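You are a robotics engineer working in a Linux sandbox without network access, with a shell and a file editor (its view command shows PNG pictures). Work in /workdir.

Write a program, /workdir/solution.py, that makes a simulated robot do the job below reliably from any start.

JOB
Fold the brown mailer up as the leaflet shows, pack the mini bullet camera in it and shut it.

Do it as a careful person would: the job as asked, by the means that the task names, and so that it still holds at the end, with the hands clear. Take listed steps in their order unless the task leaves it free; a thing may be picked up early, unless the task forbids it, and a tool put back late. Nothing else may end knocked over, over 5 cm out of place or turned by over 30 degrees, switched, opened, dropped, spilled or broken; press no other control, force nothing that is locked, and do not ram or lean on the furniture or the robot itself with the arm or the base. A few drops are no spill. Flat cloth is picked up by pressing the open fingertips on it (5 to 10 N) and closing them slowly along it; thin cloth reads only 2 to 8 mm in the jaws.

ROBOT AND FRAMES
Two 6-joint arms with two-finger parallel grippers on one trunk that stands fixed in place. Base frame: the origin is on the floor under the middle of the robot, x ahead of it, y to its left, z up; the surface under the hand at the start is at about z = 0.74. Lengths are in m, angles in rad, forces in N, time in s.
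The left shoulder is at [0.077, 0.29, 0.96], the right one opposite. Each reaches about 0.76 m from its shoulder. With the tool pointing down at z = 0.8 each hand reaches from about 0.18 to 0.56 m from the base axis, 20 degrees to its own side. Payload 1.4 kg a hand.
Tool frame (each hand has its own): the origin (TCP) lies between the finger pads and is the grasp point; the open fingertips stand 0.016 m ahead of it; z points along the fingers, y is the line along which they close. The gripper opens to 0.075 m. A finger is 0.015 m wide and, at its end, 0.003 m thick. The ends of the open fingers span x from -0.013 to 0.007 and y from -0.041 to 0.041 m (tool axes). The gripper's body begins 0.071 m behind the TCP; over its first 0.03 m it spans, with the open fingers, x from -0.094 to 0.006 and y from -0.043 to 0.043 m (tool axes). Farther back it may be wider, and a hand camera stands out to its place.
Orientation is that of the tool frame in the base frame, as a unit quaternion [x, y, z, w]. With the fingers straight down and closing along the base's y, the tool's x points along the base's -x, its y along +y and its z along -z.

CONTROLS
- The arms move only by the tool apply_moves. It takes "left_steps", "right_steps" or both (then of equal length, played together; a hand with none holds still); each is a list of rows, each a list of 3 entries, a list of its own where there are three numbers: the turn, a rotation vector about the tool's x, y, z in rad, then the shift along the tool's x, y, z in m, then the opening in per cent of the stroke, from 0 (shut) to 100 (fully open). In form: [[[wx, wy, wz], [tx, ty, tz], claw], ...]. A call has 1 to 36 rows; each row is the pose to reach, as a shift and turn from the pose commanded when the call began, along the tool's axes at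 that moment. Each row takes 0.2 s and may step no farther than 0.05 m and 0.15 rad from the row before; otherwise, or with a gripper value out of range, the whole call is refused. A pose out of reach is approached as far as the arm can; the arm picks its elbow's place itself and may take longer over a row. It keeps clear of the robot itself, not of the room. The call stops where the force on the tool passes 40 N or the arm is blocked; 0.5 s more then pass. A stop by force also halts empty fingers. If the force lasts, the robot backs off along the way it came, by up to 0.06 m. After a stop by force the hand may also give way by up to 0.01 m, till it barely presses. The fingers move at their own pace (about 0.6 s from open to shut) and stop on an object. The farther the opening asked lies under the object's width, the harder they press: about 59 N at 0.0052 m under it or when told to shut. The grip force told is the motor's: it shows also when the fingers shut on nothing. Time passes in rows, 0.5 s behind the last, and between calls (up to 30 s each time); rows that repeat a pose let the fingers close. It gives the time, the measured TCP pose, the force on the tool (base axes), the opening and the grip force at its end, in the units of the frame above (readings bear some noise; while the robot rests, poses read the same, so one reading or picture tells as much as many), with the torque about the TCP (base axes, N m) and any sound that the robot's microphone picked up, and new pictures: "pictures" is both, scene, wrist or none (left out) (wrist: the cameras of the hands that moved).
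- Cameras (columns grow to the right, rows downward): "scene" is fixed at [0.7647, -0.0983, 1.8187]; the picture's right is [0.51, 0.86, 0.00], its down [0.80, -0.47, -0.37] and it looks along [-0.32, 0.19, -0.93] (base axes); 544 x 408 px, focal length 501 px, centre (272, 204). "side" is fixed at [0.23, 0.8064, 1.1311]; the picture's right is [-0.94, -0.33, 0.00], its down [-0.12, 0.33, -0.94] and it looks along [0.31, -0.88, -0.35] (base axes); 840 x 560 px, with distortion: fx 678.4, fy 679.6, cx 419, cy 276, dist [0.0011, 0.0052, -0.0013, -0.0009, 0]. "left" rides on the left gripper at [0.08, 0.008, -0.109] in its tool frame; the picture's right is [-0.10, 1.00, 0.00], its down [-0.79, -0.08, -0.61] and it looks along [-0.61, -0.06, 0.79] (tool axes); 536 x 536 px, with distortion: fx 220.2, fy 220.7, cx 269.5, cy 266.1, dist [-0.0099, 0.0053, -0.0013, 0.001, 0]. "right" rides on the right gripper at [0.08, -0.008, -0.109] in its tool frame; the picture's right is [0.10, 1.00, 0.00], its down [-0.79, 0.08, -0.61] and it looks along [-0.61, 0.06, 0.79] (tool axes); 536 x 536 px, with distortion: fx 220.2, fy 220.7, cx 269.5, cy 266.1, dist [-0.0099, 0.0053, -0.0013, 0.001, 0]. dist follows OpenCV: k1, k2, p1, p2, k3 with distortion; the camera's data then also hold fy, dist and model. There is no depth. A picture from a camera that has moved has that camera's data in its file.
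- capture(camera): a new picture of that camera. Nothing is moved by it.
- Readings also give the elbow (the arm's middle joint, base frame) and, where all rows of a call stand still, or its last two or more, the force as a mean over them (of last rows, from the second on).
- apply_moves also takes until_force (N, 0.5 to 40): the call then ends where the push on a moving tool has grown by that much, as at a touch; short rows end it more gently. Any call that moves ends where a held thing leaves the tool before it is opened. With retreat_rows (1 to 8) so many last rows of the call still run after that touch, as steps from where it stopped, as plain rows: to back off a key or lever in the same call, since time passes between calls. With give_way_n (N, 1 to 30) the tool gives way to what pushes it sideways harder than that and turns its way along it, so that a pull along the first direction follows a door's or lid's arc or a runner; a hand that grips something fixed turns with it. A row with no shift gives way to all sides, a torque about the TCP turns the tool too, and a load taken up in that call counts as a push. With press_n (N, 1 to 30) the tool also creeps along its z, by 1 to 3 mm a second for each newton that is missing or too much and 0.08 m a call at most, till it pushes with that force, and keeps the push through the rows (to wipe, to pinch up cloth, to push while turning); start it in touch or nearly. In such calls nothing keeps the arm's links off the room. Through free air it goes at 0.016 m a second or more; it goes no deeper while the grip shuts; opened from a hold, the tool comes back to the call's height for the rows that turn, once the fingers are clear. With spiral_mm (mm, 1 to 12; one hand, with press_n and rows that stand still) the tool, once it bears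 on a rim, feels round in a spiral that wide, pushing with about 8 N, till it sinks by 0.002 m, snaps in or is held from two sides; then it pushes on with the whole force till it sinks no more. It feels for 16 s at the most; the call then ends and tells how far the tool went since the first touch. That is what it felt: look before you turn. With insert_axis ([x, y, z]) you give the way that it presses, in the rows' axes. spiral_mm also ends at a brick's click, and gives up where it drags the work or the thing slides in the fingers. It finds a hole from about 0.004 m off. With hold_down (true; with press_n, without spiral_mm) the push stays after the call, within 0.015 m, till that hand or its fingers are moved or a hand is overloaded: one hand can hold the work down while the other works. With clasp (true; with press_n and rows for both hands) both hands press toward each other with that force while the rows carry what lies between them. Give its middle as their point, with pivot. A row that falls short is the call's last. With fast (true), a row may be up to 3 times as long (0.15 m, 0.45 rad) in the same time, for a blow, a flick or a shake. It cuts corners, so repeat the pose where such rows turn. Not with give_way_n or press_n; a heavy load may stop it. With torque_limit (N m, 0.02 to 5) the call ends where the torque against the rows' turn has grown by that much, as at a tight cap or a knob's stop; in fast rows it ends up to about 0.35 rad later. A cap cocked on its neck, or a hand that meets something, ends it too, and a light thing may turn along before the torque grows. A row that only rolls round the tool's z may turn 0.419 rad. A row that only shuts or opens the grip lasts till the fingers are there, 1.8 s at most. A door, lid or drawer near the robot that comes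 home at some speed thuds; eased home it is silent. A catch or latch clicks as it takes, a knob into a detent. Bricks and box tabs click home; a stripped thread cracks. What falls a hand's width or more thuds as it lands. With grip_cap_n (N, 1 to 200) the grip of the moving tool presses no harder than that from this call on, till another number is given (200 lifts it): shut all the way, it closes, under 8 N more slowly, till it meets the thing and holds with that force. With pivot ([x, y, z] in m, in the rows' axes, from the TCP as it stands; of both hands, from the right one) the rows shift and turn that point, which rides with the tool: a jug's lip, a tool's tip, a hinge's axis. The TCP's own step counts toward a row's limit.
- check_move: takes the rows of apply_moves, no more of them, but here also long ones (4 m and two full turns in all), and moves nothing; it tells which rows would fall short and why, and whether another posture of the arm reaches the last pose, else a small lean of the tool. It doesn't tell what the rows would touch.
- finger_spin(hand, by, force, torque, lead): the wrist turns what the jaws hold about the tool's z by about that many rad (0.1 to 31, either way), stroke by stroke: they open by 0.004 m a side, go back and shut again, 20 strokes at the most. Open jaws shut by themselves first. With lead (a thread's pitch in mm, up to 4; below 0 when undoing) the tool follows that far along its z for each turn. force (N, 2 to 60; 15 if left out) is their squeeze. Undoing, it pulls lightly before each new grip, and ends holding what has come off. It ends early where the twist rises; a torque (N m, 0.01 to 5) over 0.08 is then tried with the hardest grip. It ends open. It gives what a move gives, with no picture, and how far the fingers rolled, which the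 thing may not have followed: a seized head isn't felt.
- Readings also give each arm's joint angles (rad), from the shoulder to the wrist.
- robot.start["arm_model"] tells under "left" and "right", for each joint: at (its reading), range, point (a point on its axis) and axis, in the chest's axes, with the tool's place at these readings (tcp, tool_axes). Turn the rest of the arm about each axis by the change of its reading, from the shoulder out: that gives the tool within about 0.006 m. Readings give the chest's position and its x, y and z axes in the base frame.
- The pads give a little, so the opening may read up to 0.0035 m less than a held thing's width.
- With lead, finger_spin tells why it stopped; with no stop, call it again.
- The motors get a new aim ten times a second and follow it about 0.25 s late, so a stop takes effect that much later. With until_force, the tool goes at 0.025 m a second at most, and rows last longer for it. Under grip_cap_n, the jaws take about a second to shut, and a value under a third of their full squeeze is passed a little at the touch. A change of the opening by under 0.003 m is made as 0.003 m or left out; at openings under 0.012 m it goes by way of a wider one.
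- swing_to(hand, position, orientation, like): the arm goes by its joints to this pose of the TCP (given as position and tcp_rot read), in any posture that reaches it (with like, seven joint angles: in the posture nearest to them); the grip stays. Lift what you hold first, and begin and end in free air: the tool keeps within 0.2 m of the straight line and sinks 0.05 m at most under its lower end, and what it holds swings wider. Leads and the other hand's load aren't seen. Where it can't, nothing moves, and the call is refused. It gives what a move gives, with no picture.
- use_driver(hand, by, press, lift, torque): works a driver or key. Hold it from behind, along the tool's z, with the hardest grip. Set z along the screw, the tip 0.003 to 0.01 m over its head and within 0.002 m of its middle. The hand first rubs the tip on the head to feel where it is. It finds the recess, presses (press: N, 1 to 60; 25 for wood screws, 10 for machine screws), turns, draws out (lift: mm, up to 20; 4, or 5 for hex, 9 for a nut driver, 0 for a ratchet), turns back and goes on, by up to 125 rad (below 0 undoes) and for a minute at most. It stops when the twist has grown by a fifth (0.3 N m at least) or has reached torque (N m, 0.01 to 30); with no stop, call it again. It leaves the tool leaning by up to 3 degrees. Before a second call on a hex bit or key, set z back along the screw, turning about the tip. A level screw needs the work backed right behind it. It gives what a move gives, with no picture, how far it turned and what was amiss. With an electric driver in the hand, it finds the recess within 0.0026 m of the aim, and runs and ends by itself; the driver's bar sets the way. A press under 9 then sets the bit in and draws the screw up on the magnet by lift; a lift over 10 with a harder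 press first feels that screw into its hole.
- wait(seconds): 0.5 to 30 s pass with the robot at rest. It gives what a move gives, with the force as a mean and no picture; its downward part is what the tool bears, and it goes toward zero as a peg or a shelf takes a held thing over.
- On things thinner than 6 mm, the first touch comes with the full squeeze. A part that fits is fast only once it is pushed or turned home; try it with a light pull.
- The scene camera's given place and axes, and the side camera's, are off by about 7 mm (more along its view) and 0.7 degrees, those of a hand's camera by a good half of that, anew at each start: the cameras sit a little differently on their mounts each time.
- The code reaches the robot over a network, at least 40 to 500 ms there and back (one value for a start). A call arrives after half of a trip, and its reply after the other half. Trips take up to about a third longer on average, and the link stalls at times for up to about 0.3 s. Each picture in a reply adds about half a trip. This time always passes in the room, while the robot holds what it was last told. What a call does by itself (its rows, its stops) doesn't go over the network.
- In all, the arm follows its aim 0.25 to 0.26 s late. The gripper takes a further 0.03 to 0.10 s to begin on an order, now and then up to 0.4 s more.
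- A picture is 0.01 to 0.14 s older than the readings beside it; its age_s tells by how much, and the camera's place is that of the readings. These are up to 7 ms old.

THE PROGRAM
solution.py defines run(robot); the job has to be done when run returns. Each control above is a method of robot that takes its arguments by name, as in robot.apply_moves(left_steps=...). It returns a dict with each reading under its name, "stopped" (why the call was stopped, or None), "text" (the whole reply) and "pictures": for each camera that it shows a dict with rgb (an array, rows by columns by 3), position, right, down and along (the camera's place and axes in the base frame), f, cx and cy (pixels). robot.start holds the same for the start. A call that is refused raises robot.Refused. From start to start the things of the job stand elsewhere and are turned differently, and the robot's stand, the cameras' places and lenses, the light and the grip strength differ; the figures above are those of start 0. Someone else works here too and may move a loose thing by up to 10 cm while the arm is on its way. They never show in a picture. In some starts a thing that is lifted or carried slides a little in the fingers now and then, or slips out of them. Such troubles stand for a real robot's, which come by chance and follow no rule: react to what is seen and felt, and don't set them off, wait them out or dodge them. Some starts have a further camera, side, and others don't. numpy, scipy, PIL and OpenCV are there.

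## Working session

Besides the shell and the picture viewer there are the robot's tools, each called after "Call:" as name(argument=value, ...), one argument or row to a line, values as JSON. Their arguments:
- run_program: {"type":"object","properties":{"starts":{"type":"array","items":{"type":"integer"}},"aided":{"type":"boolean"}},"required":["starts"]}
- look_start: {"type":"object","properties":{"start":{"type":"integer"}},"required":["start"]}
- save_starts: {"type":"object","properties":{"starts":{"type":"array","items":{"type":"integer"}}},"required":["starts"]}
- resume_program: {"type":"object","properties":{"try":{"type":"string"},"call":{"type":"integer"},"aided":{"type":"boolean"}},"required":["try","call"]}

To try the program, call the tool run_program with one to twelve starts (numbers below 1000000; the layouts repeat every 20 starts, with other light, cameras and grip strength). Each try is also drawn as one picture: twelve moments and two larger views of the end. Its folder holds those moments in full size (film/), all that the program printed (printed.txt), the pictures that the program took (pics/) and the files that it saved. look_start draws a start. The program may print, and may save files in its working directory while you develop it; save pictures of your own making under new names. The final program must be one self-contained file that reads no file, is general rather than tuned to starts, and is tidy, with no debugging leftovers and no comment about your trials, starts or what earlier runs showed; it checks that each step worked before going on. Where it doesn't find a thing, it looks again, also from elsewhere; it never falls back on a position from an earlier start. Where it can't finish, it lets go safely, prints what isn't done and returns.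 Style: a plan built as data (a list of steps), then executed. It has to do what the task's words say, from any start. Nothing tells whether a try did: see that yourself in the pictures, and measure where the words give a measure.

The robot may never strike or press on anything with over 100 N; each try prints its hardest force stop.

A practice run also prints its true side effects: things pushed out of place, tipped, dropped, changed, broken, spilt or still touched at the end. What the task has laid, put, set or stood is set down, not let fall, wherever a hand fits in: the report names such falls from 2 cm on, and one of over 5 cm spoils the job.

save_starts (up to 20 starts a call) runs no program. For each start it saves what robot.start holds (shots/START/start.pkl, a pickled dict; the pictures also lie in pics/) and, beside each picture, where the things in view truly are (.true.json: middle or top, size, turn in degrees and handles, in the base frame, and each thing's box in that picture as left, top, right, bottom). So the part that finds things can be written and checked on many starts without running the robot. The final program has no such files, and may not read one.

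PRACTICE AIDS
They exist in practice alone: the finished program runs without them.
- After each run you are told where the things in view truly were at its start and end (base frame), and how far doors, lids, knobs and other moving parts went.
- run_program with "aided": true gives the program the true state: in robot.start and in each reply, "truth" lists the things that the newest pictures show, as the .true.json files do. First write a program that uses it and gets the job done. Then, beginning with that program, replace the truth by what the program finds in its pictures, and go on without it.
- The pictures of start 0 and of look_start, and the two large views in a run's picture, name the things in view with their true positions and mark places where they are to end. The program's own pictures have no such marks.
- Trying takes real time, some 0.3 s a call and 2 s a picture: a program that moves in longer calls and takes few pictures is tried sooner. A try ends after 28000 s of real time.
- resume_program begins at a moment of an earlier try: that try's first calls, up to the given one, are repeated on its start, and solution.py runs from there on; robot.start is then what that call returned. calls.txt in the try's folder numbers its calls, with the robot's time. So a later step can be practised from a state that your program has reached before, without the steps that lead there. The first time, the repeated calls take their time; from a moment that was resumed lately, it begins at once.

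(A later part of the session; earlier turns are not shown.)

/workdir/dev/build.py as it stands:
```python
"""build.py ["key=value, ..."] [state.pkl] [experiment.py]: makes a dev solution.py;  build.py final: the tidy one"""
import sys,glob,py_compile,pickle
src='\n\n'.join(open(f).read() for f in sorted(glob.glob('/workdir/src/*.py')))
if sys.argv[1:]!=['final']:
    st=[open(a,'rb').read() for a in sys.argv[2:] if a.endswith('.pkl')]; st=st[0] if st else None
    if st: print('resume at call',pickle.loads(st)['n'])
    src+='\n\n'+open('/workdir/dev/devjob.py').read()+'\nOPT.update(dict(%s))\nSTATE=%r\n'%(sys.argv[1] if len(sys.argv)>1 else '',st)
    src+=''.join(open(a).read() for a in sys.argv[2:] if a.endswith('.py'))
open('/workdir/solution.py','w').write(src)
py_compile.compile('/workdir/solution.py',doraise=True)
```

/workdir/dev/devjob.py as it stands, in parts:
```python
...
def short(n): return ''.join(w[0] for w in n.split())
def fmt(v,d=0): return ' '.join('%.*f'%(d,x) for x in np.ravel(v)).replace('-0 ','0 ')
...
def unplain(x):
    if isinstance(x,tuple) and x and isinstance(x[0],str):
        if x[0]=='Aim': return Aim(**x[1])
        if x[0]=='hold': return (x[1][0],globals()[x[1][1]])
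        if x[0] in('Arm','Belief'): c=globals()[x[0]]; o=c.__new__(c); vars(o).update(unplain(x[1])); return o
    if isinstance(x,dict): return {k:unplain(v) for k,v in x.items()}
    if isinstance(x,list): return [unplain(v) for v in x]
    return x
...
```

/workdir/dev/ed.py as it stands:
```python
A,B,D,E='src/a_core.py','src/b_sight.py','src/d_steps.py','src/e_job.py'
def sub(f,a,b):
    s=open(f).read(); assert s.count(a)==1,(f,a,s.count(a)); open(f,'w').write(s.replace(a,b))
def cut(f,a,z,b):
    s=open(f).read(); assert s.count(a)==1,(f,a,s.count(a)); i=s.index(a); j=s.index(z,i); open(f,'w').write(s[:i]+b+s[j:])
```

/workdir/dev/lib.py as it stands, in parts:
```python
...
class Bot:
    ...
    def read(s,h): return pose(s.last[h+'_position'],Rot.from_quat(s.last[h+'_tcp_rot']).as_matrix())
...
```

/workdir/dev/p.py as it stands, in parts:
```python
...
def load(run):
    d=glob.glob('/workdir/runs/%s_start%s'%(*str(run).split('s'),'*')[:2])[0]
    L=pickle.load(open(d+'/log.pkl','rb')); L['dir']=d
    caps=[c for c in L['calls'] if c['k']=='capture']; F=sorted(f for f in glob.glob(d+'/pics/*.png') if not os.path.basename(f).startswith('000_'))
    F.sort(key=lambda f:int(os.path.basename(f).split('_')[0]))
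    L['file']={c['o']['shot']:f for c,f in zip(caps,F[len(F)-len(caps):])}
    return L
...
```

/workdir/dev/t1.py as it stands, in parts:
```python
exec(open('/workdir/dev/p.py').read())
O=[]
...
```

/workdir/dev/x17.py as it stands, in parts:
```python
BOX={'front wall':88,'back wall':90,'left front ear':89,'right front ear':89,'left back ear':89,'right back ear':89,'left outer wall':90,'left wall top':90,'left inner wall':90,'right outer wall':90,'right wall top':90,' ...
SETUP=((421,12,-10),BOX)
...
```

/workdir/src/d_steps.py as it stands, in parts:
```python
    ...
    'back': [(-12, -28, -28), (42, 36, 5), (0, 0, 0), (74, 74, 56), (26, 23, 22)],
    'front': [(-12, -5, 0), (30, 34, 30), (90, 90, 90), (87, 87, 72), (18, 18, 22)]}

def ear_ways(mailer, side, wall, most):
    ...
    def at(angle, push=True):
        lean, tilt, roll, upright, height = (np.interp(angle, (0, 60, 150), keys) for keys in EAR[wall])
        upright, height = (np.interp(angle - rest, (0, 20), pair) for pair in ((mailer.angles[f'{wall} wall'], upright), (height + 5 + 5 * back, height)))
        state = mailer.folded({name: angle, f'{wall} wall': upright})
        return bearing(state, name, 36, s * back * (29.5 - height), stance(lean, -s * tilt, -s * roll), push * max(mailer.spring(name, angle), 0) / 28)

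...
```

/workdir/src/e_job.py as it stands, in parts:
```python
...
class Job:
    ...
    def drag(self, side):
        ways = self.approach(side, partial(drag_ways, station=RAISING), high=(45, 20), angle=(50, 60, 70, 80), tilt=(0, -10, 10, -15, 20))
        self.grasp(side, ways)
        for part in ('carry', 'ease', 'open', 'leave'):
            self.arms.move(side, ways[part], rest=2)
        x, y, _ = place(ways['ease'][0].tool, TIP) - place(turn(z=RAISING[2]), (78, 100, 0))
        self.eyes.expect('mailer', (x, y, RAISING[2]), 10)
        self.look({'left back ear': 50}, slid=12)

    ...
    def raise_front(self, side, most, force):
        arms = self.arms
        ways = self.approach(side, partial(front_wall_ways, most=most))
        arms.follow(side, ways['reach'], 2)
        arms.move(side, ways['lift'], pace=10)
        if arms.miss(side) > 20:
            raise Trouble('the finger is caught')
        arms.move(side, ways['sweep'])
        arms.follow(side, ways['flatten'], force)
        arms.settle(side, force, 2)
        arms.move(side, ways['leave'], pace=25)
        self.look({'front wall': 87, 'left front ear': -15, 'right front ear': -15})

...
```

View /workdir/dev/m.png

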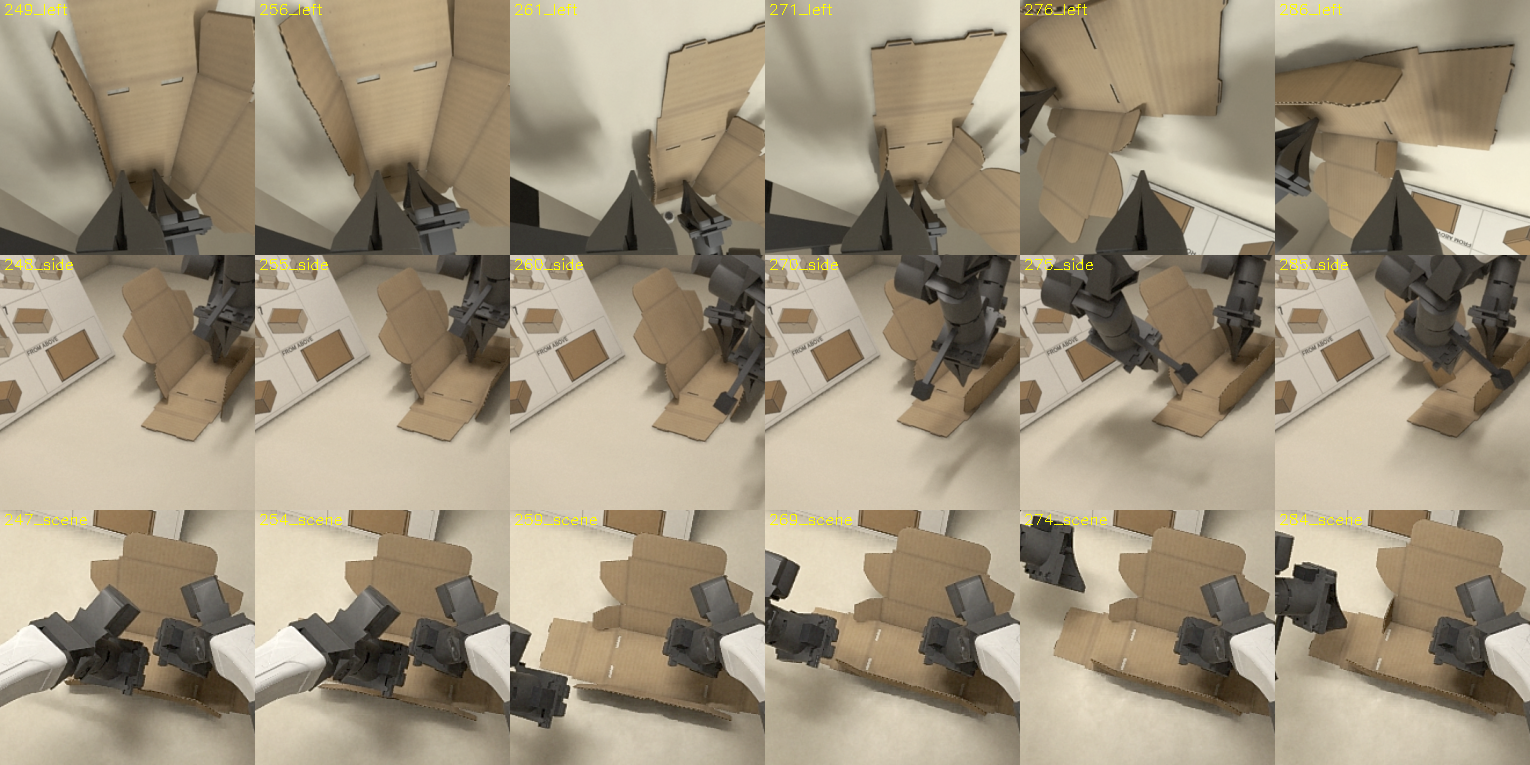

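```bash
cd /workdir && cat > dev/t3.py <<'E'
exec(open('/workdir/dev/p.py').read())
import re
for d in sorted(glob.glob('/workdir/runs/08[4-9]_start*')+glob.glob('/workdir/runs/09[0-6]_start*')):
    if not os.path.exists(d+'/log.pkl'): continue
    L=pickle.load(open(d+'/log.pkl','rb'))['looks']; L=[l for l in L if 'before' in l and l['truth']]; o=[]
    for a,l in zip(L,L[1:]):
        for n in ('left front ear','right front ear','left back ear','right back ear'):
            if l['bent'][0].get(n)==82:
                w=n.split()[1]+' wall'; dm=l['truth']['mailer']-a['truth']['mailer']; e=unplain(l['after'])[n][0]
                if 'front' in n or l['truth'][n][0]<78 or abs(e-l['truth'][n][0])>10:
                    o.append('%s %.0f>%.0f w%.0f>%.0f%s%s'%(short(n),a['truth'][n][0],l['truth'][n][0],a['truth'][w][0],l['truth'][w][0],' d'+fmt(dm) if np.abs(dm).max()>3 else '',' EST%.0f'%e if abs(e-l['truth'][n][0])>10 else ''))
    if o: print(d.split('/')[-1].replace('_start','s'),' | '.join(o))
E
python3 dev/t3.py
```

```text
087s63 lfe -14>84 w69>74 | rfe -14>83 w74>77
087s65 lfe -10>81 w70>76 | rfe -10>86 w76>76
087s66 lfe -8>86 w70>74 | rfe -8>86 w74>77
087s68 lfe -8>85 w69>74 | rfe -8>90 w75>77
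087s69 lfe -8>81 w69>73 | rfe -8>87 w73>76
087s70 lfe -14>86 w71>76 | rfe -14>85 w76>79
091s62 lfe -13>84 w71>75 | rfe -13>86 w75>77
091s71 lfe -9>83 w70>76 | lbe 22>78 w63>52 | rfe -9>86 w76>78
091s72 lfe -22>84 w75>75 | rfe -23>88 w75>78
091s73 lfe -17>85 w71>75 | rfe -18>84 w75>79
091s74 lfe -25>84 w77>77 | rfe -25>83 w77>79
091s76 lfe -8>84 w69>74 | rfe -8>86 w74>77
091s77 lfe -10>83 w70>75 | rfe -10>85 w75>77
091s79 lfe -24>84 w76>76 | rfe -24>83 w76>78
091s80 lfe -16>86 w71>76 | rfe -16>85 w76>78
092s81 lfe -15>84 w71>76 | rfe -15>86 w76>78
092s83 lfe -27>85 w78>77 | rfe -27>84 w77>79
092s84 lfe -8>84 w69>72 | rfe -8>85 w72>75
092s85 lfe -10>84 w70>76 | lbe 24>78 w61>52 | rfe -10>83 w76>78
092s87 lfe -10>83 w70>74 | rfe -10>85 w74>77
092s89 lfe -14>83 w71>75 | lbe 23>78 w60>51 | rfe -14>86 w75>78
092s95 lfe -14>83 w70>76 | lbe 23>78 w64>52 | rfe -14>82 w76>76
092s98 lfe -13>86 w71>76 | rfe -14>83 w76>78
096s101 lfe -8>85 w69>76 | rfe -8>87 w76>77
096s111 lfe -9>60 w70>87 d-7 -16 8 | lfe 60>85 w87>76 | rfe -9>89 w76>76
096s113 lfe -11>84 w70>75 | rfe -11>85 w75>77
```

```bash
cd /workdir && grep -A12 "^S8 " runs/096_start111/dev.txt | cut -c1-170; ls runs/096_start111/state_9*; python3 dev/build.py "last=9,peek=(9,),split=2,cams=('scene',)" runs/096_start111/state_9_251.pkl
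```

```text
S8 #225 lean the front wall out, clear of its ears
  L25 #231 ssr q0.93 0s |  @450 9 0 | d -10 6 0  
  L26 #239 ssl q0.94 0s |  @450 9 0 | d -10 6 1  
  L27 #243 ssl q0.92 0s |  @450 9 0 | d -10 6 1  
  L28 #251 sslr q0.89 1s | fw=70 lfe=-9 rfe=-9 @450 9 0 | d -11 6 1  
S9 #251 fold the left front ear in
  L29 #256 ssl q0.92 0s |  @450 9 0 | d -11 6 1 rwt-4 
  L30 #267 sslr q0.88 1s | fw=87 lfe=60 @443 -7 8 | d -10 6 1 lfe+5 
  L31 #274 ssl q0.95 0s |  @443 -6 8 | d -10 5 1  
  L32 #285 sslr q0.95 0s | bw=60 @434 10 -3 | d -10 5 1  
  L33 #290 ssr q0.93 0s |  @434 10 -3 | d -10 6 1 riw+3 
  L34 #297 ssl q0.95 0s |  @434 11 -3 | d -10 5 1 riw+3 
  L35 #301 ssl q0.95 0s |  @434 11 -3 | d -10 5 1 riw+3 
runs/096_start111/state_9_251.pkl
resume at call 251
```

Call:
resume_program(
  try="096_start111",
  call=251,
  aided=true,
)

```text
start 111: the program ran to its end; ended at 484 s after 65 calls; force stops 0; side effects: none; picture: runs/097_start111/film.png
truly, at the start (base frame, m): brown mailer middle [0.365, 0.201, 0.741], turned -80.0 degrees; mini bullet camera middle [0.477, -0.078, 0.761], turned -129.0 degrees; brown mailer inside top [0.369, 0.202, 0.743], turned -80.0 degrees; brown mailer front wall middle [0.283, 0.187, 0.741], turned to 0.0 degrees (shut 90.0, open 0.0); brown mailer left front ear middle [0.264, 0.299, 0.741], turned to -0.0 degrees (shut 90.0, open 0.0); brown mailer left outer wall middle [0.343, 0.322, 0.741], turned to -0.0 degrees (shut 90.0, open 0.0); brown mailer left wall top middle [0.337, 0.354, 0.741], turned to 0.0 degrees (shut 90.0, open 0.0); brown mailer back wall middle [0.447, 0.216, 0.741], turned to -0.0 degrees (shut 90.0, open 0.0); brown mailer left back ear middle [0.425, 0.328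, 0.741], turned to 0.0 degrees (shut 90.0, open 0.0); brown mailer left inner wall middle [0.332, 0.385, 0.741], turned to 0.0 degrees (shut 90.0, open 0.0); brown mailer right front ear middle [0.305, 0.075, 0.741], turned to -0.0 degrees (shut 90.0, open 0.0); brown mailer right outer wall middle [0.387, 0.081, 0.741], turned to -0.0 degrees (shut 90.0, open 0.0); brown mailer right back ear middle [0.465, 0.104, 0.741], turned to 0.0 degrees (shut 90.0, open 0.0); brown mailer right wall top middle [0.392, 0.049, 0.741], turned to 0.0 degrees (shut 90.0, open 0.0); brown mailer lid middle [0.527, 0.231, 0.741], turned to -0.0 degrees (shut 90.0, open 0.0); brown mailer left lid wing middle [0.509, 0.332, 0.741], turned to 0.0 degrees (shut 90.0, open 0.0)
truly, at the end (base frame, m): brown mailer middle [0.45, 0.007, 0.741], turned -90.0 degrees; mini bullet camera middle [0.419, -0.417, 0.761], turned -180.0 degrees; brown mailer inside top [0.454, 0.007, 0.743], turned -90.0 degrees; brown mailer left inner wall middle [0.449, 0.194, 0.742], turned to -0.0 degrees (shut 90.0, open 0.0); brown mailer right inner wall middle [0.451, -0.18, 0.742], turned to -0.0 degrees (shut 90.0, open 0.0); brown mailer left wall top middle [0.449, 0.162, 0.742], turned to 0.9 degrees (shut 90.0, open 0.0); brown mailer left front ear middle [0.411, 0.099, 0.774], turned to 83.8 degrees (shut 90.0, open 0.0); brown mailer right front ear middle [0.385, -0.107, 0.767], turned to -9.0 degrees (shut 90.0, open 0.0); brown mailer right wall top middle [0.451, -0.148, 0.742], turned to -0.0 degrees (shut 90.0, open 0.0); brown mailer left outer wall middle [0.45, 0.13, 0.742], turned to 0.0 degrees (shut 90.0, open 0.0); brown mailer left back ear middle [0.509, 0.119, 0.77], turned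 to 21.0 degrees (shut 90.0, open 0.0); brown mailer left lid wing middle [0.559, 0.111, 0.838], turned to -4.4 degrees (shut 90.0, open 0.0); brown mailer right outer wall middle [0.45, -0.115, 0.742], turned to 0.1 degrees (shut 90.0, open 0.0); brown mailer right back ear middle [0.518, -0.106, 0.766], turned to -0.4 degrees (shut 90.0, open 0.0); brown mailer right lid wing middle [0.559, -0.096, 0.838], turned to 0.1 degrees (shut 90.0, open 0.0); brown mailer front wall middle [0.388, 0.007, 0.769], turned to 74.5 degrees (shut 90.0, open 0.0)
truly, parts that move: brown mailer front wall turns from 90 (shut) to 0 (open) degrees: 0 at the start, 0 to 147.5 on the way, 74.5 at the end; brown mailer left front ear turns from 90 (shut) to 0 (open) degrees: -0 at the start, -29.6 to 149 on the way, 83.8 at the end; brown mailer left outer wall turns from 90 (shut) to 0 (open) degrees: -0 at the start, -2.7 to 1.3 on the way, 0 at the end; brown mailer left wall top turns from 90 (shut) to 0 (open) degrees: 0 at the start, 0 to 2.3 on the way, 0.9 at the end; brown mailer back wall turns from 90 (shut) to 0 (open) degrees: -0 at the start, -0.2 to 130.2 on the way, 61.2 at the end; brown mailer left back ear turns from 90 (shut) to 0 (open) degrees: 0 at the start, 0 to 98.7 on the way, 21 at the end; brown mailer left inner wall turns from 90 (shut) to 0 (open) degrees: 0 at the start, 0 to 0 on the way, -0 at the end; brown mailer right front ear turns from 90 (shut) to 0 (open) degrees: -0 at the start, -29.6 to 0.6 on the way, -9 at the end
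left []
```

```bash
cd /workdir && cut -c1-150 runs/097_start111/dev.txt | head -24
```

```text
S9 #251 fold the left front ear in
  L0 #257 ssl q0.92 0s | fw=70 bw=61 lfe=-9 lbe=21 llw=-4 rfe=-9 @450 9 0 | d -11 6 1 rwt-4 
    #259 l tip -104 157 64 err -1 0 -1 F 1 1 -1 w0 g14 |  @450 9 0
    #261 l tip -76 123 11 err 0 -1 -1 F -3 0 1 w0 g14 | fw=74 lfe=-7 @450 9 0
    #263 l tip -50 124 21 err 3 -2 1 F -3 0 0 w0 g14 | fw=88 lfe=14 @450 9 0
    #265 l tip -43 122 20 err 0 -2 0 F -4 1 -0 w0 g14 | fw=92 lfe=25 @450 9 0
    #267 l tip -40 120 19 err -7 1 -2 F -5 3 1 w0 g14 | fw=94 lfe=33 @450 9 0
    #269 l tip -42 118 19 err -17 8 -3 F -7 6 4 w0 g14 |  @450 9 0
    #271 l tip -43 118 20 err -22 20 -5 F -6 8 4 w0 g13 |  @450 9 0
    #273 l tip -45 119 21 err -23 33 -7 F -3 11 6 w0 g14 |  @450 9 0
    #275 l tip -44 112 22 err -17 38 -8 F -2 9 7 w0 g14 | fw=89 lfe=101 @450 7 0
    #277 l tip -47 72 26 err -10 9 -4 F 0 1 1 w0 g13 | fw=75 lfe=149 @450 7 0
    #279 l tip -42 63 29 err -4 0 -1 F 0 1 -0 w0 g14 |  @450 7 0
    #281 l tip -39 62 29 err -2 0 -0 F -3 1 1 w0 g14 | lfe=146 @450 7 0
    #283 l tip -23 81 27 err 0 -1 -2 F 1 -1 0 w0 g14 | lfe=113 @450 7 0
    #285 l tip -25 120 20 err -2 1 -3 F 1 0 1 w0 g14 | lfe=84 @450 7 0
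    #287 l tip -27 153 71 err 0 1 -2 F 0 0 -1 w0 g14 |  @450 7 0
  L1 #291 sslr q0.87 1s |  @450 7 0 | d -11 6 1 lfe+3 rwt-3 
END []
    #293 l tip -26 155 71 err 0 0 -0 F -1 0 -0 w20 g0 |  @450 7 0
    #295 l tip -27 167 93 err 1 1 -1 F 0 1 -1 w20 g0 |  @450 7 0
    #297 l tip -30 179 121 err -1 -1 -3 F 0 -1 -1 w20 g0 |  @450 7 0
    #305 r tip 15 -59 96 err 0 -1 -3 F 0 0 -1 w0 g35 |  @450 7 0
    #307 r tip 15 -58 95 err -1 0 -1 F -2 -2 -0 w20 g0 |  @450 7 0
```

```bash
cd /workdir && python3 - <<'E'
exec(open('dev/ed.py').read())
sub(D,"(87, 87, 72), (18, 18, 22)]","(84, 84, 72), (11, 13, 22)]")
sub(D,"(height + 5 + 5 * back, height)))","(23 + 13 * (back > 0) - 5, height)))") if 0 else None
E
grep -n "upright, height = " src/d_steps.py; python3 dev/build.py "last=9,peek=(9,),split=2,cams=('scene',)" runs/096_start111/state_9_251.pkl
```

```text
144:        lean, tilt, roll, upright, height = (np.interp(angle, (0, 60, 150), keys) for keys in EAR[wall])
145:        upright, height = (np.interp(angle - rest, (0, 20), pair) for pair in ((mailer.angles[f'{wall} wall'], upright), (height + 5 + 5 * back, height)))
resume at call 251
```

Call:
resume_program(
  try="096_start111",
  call=251,
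  aided=true,
)

```text
start 111: the program ran to its end; ended at 489 s after 69 calls; force stops 0; side effects: none; picture: runs/098_start111/film.png
truly, at the start (base frame, m): brown mailer middle [0.365, 0.201, 0.741], turned -80.0 degrees; mini bullet camera middle [0.477, -0.078, 0.761], turned -129.0 degrees; brown mailer inside top [0.369, 0.202, 0.743], turned -80.0 degrees; brown mailer front wall middle [0.283, 0.187, 0.741], turned to 0.0 degrees (shut 90.0, open 0.0); brown mailer left front ear middle [0.264, 0.299, 0.741], turned to -0.0 degrees (shut 90.0, open 0.0); brown mailer left outer wall middle [0.343, 0.322, 0.741], turned to -0.0 degrees (shut 90.0, open 0.0); brown mailer left wall top middle [0.337, 0.354, 0.741], turned to 0.0 degrees (shut 90.0, open 0.0); brown mailer back wall middle [0.447, 0.216, 0.741], turned to -0.0 degrees (shut 90.0, open 0.0); brown mailer left back ear middle [0.425, 0.328, 0.741], turned to 0.0 degrees (shut 90.0, open 0.0); brown mailer left inner wall middle [0.332, 0.385, 0.741], turned to 0.0 degrees (shut 90.0, open 0.0); brown mailer right front ear middle [0.305, 0.075, 0.741], turned to -0.0 degrees (shut 90.0, open 0.0); brown mailer right outer wall middle [0.387, 0.081, 0.741], turned to -0.0 degrees (shut 90.0, open 0.0); brown mailer right back ear middle [0.465, 0.104, 0.741], turned to 0.0 degrees (shut 90.0, open 0.0); brown mailer right wall top middle [0.392, 0.049, 0.741], turned to 0.0 degrees (shut 90.0, open 0.0); brown mailer lid middle [0.527, 0.231, 0.741], turned to -0.0 degrees (shut 90.0, open 0.0); brown mailer left lid wing middle [0.509, 0.332, 0.741], turned to 0.0 degrees (shut 90.0, open 0.0)
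truly, at the end (base frame, m): brown mailer middle [0.46, 0.004, 0.741], turned -94.0 degrees; mini bullet camera middle [0.419, -0.417, 0.761], turned -180.0 degrees; brown mailer inside top [0.464, 0.004, 0.743], turned -94.0 degrees; brown mailer left inner wall middle [0.474, 0.191, 0.742], turned to 0.1 degrees (shut 90.0, open 0.0); brown mailer right inner wall middle [0.446, -0.182, 0.743], turned to -0.0 degrees (shut 90.0, open 0.0); brown mailer left front ear middle [0.419, 0.121, 0.769], turned to 13.5 degrees (shut 90.0, open 0.0); brown mailer left wall top middle [0.472, 0.159, 0.742], turned to 1.2 degrees (shut 90.0, open 0.0); brown mailer right wall top middle [0.448, -0.15, 0.742], turned to -0.0 degrees (shut 90.0, open 0.0); brown mailer right front ear middle [0.392, -0.104, 0.769], turned to -9.1 degrees (shut 90.0, open 0.0); brown mailer left outer wall middle [0.469, 0.127, 0.742], turned to 0.0 degrees (shut 90.0, open 0.0); brown mailer right outer wall middle [0.451, -0.118, 0.742], turned to 0.8 degrees (shut 90.0, open 0.0); brown mailer left back ear middle [0.528, 0.112, 0.77], turned to 21.0 degrees (shut 90.0, open 0.0); brown mailer right back ear middle [0.519, -0.114, 0.766], turned to -0.4 degrees (shut 90.0, open 0.0); brown mailer right lid wing middle [0.561, -0.107, 0.838], turned to 0.1 degrees (shut 90.0, open 0.0); brown mailer left lid wing middle [0.578, 0.099, 0.837], turned to -4.3 degrees (shut 90.0, open 0.0); brown mailer front wall middle [0.405, 0.009, 0.77], turned to 87.2 degrees (shut 90.0, open 0.0)
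truly, parts that move: brown mailer front wall turns from 90 (shut) to 0 (open) degrees: 0 at the start, 0 to 110.3 on the way, 87.2 at the end; brown mailer left front ear turns from 90 (shut) to 0 (open) degrees: -0 at the start, -9 to 28.9 on the way, 13.5 at the end; brown mailer left outer wall turns from 90 (shut) to 0 (open) degrees: -0 at the start, -3.2 to -0 on the way, 0 at the end; brown mailer left wall top turns from 90 (shut) to 0 (open) degrees: 0 at the start, 0 to 2.5 on the way, 1.2 at the end; brown mailer back wall turns from 90 (shut) to 0 (open) degrees: -0 at the start, -0 to 61.3 on the way, 60.7 at the end; brown mailer left back ear turns from 90 (shut) to 0 (open) degrees: 0 at the start, 0 to 21 on the way, 21 at the end; brown mailer left inner wall turns from 90 (shut) to 0 (open) degrees: 0 at the start, 0 to 0.1 on the way, 0.1 at the end; brown mailer right front ear turns from 90 (shut) to 0 (open) degrees: -0 at the start, -9.1 to -0 on the way, -9.1 at the end
left []
```

```bash
cd /workdir && cut -c1-150 runs/098_start111/dev.txt | head -18
```

```text
S9 #251 fold the left front ear in
  L0 #257 ssl q0.92 0s | fw=70 bw=61 lfe=-9 lbe=21 llw=-4 rfe=-9 @450 9 0 | d -11 6 1 rwt-4 
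    #259 l tip -103 156 60 err -1 0 -2 F 1 0 0 w0 g14 |  @450 9 0
    #261 l tip -77 123 7 err -2 -1 -1 F -2 0 1 w0 g14 | fw=73 lfe=-6 @450 9 0
    #263 l tip -49 124 14 err 4 -2 2 F -4 0 0 w0 g14 | fw=89 lfe=15 @450 9 0
    #265 l tip -44 123 14 err -1 -1 -0 F -5 0 1 w0 g14 | fw=93 lfe=22 @450 9 0
    #267 l tip -42 121 14 err -9 2 -2 F -6 2 1 w0 g14 | fw=95 lfe=29 @450 9 0
    #269 l tip -43 119 15 err -18 8 -4 F -6 5 4 w0 g14 | fw=98 low=-2 lwt=2 @450 9 0
    #271 l tip -44 118 16 err -23 20 -7 F -7 7 4 w0 g14 |  @450 9 0
    #273 l tip -49 111 19 err -27 25 -7 F -5 8 4 w0 g14 |  @450 9 0 z743
    #275 l tip -57 99 22 err -29 26 -7 F -2 8 2 w0 g14 |  @450 8 0
    #277 l tip -60 99 22 err -22 37 -8 F -2 10 5 w0 g15 | fw=95 low=-0 @451 8 0
    #279 l tip -63 92 22 err -26 29 -7 F -4 13 5 w0 g14 | fw=99 lfe=14 @447 3 2
    #281 l tip -53 31 35 err -15 -32 5 F -6 3 3 w0 g14 | fw=110 low=-3 @447 -1 4 z743
    #283 l tip -51 29 35 err -13 -33 6 F -5 2 2 w0 g14 |  @447 -1 4 z743
    #285 l tip -38 70 29 err -15 -12 1 F -1 -2 0 w0 g14 | fw=104 lfe=11 low=-1 @458 4 -3
    #287 l tip -31 113 20 err -7 -6 -1 F 2 -2 -1 w0 g14 | fw=96 lfe=14 @460 4 -4
    #289 l tip -29 150 69 err -2 -2 -1 F 2 0 -2 w0 g14 | fw=87 @460 4 -4
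```

```bash
cd /workdir && ls runs | tail -8 && wc src/*
```

```text
# Notes (dev only)
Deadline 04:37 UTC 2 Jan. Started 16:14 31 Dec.
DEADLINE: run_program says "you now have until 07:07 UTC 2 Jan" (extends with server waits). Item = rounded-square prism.
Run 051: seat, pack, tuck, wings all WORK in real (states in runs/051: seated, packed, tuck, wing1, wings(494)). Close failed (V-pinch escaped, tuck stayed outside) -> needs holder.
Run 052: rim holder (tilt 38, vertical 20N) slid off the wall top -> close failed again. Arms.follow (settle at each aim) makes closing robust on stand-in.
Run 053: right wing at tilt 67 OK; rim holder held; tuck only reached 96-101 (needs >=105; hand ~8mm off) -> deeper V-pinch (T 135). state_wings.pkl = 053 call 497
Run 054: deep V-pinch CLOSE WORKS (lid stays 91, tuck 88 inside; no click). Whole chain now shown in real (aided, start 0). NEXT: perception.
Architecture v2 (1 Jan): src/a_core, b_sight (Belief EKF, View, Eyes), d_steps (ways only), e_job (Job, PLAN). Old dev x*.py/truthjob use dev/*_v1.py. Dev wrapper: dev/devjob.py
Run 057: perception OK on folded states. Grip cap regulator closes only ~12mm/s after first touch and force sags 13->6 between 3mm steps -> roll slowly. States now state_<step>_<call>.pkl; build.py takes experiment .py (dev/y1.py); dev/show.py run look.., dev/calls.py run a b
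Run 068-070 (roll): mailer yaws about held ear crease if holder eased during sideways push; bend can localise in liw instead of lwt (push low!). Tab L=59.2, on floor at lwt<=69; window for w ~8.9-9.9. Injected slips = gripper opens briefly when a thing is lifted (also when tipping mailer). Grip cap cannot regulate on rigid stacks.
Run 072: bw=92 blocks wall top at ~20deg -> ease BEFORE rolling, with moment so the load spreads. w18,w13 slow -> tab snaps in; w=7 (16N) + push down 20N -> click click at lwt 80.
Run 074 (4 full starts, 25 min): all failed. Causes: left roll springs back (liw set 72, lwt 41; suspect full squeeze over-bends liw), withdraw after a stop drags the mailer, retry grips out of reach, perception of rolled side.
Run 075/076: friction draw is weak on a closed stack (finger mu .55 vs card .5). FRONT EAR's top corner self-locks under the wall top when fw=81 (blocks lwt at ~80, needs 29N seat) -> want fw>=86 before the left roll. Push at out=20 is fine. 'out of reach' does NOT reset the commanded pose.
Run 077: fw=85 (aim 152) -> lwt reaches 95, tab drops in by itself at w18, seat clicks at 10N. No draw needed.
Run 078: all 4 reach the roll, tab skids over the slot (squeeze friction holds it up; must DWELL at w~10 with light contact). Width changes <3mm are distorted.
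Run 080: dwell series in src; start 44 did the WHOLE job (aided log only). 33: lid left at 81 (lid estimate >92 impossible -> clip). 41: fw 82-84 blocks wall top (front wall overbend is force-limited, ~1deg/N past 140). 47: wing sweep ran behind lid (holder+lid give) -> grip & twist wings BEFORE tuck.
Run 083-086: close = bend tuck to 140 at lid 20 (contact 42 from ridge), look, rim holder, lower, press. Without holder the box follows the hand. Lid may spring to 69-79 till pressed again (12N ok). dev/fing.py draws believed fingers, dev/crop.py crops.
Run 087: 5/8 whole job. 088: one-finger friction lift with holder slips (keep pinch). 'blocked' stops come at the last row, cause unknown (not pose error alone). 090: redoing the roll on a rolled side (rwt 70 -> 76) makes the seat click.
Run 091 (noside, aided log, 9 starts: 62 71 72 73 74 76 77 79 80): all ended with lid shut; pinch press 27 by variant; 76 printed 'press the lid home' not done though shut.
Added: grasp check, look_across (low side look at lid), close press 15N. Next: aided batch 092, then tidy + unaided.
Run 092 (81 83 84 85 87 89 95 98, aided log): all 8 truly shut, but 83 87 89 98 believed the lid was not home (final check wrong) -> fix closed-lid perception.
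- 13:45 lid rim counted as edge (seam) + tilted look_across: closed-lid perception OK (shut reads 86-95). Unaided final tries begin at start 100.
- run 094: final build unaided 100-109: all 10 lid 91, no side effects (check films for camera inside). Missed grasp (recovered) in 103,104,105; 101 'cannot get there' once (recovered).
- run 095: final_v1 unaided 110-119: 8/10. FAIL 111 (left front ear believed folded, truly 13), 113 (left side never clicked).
095_start117
095_start118
095_start119
096_start101
096_start111
096_start113
097_start111
098_start111
  497  2741 22188 src/a_core.py
  404  2694 22930 src/b_sight.py
  362  2821 20826 src/d_steps.py
  512  2357 23808 src/e_job.py
 1775 10613 89752 total
```

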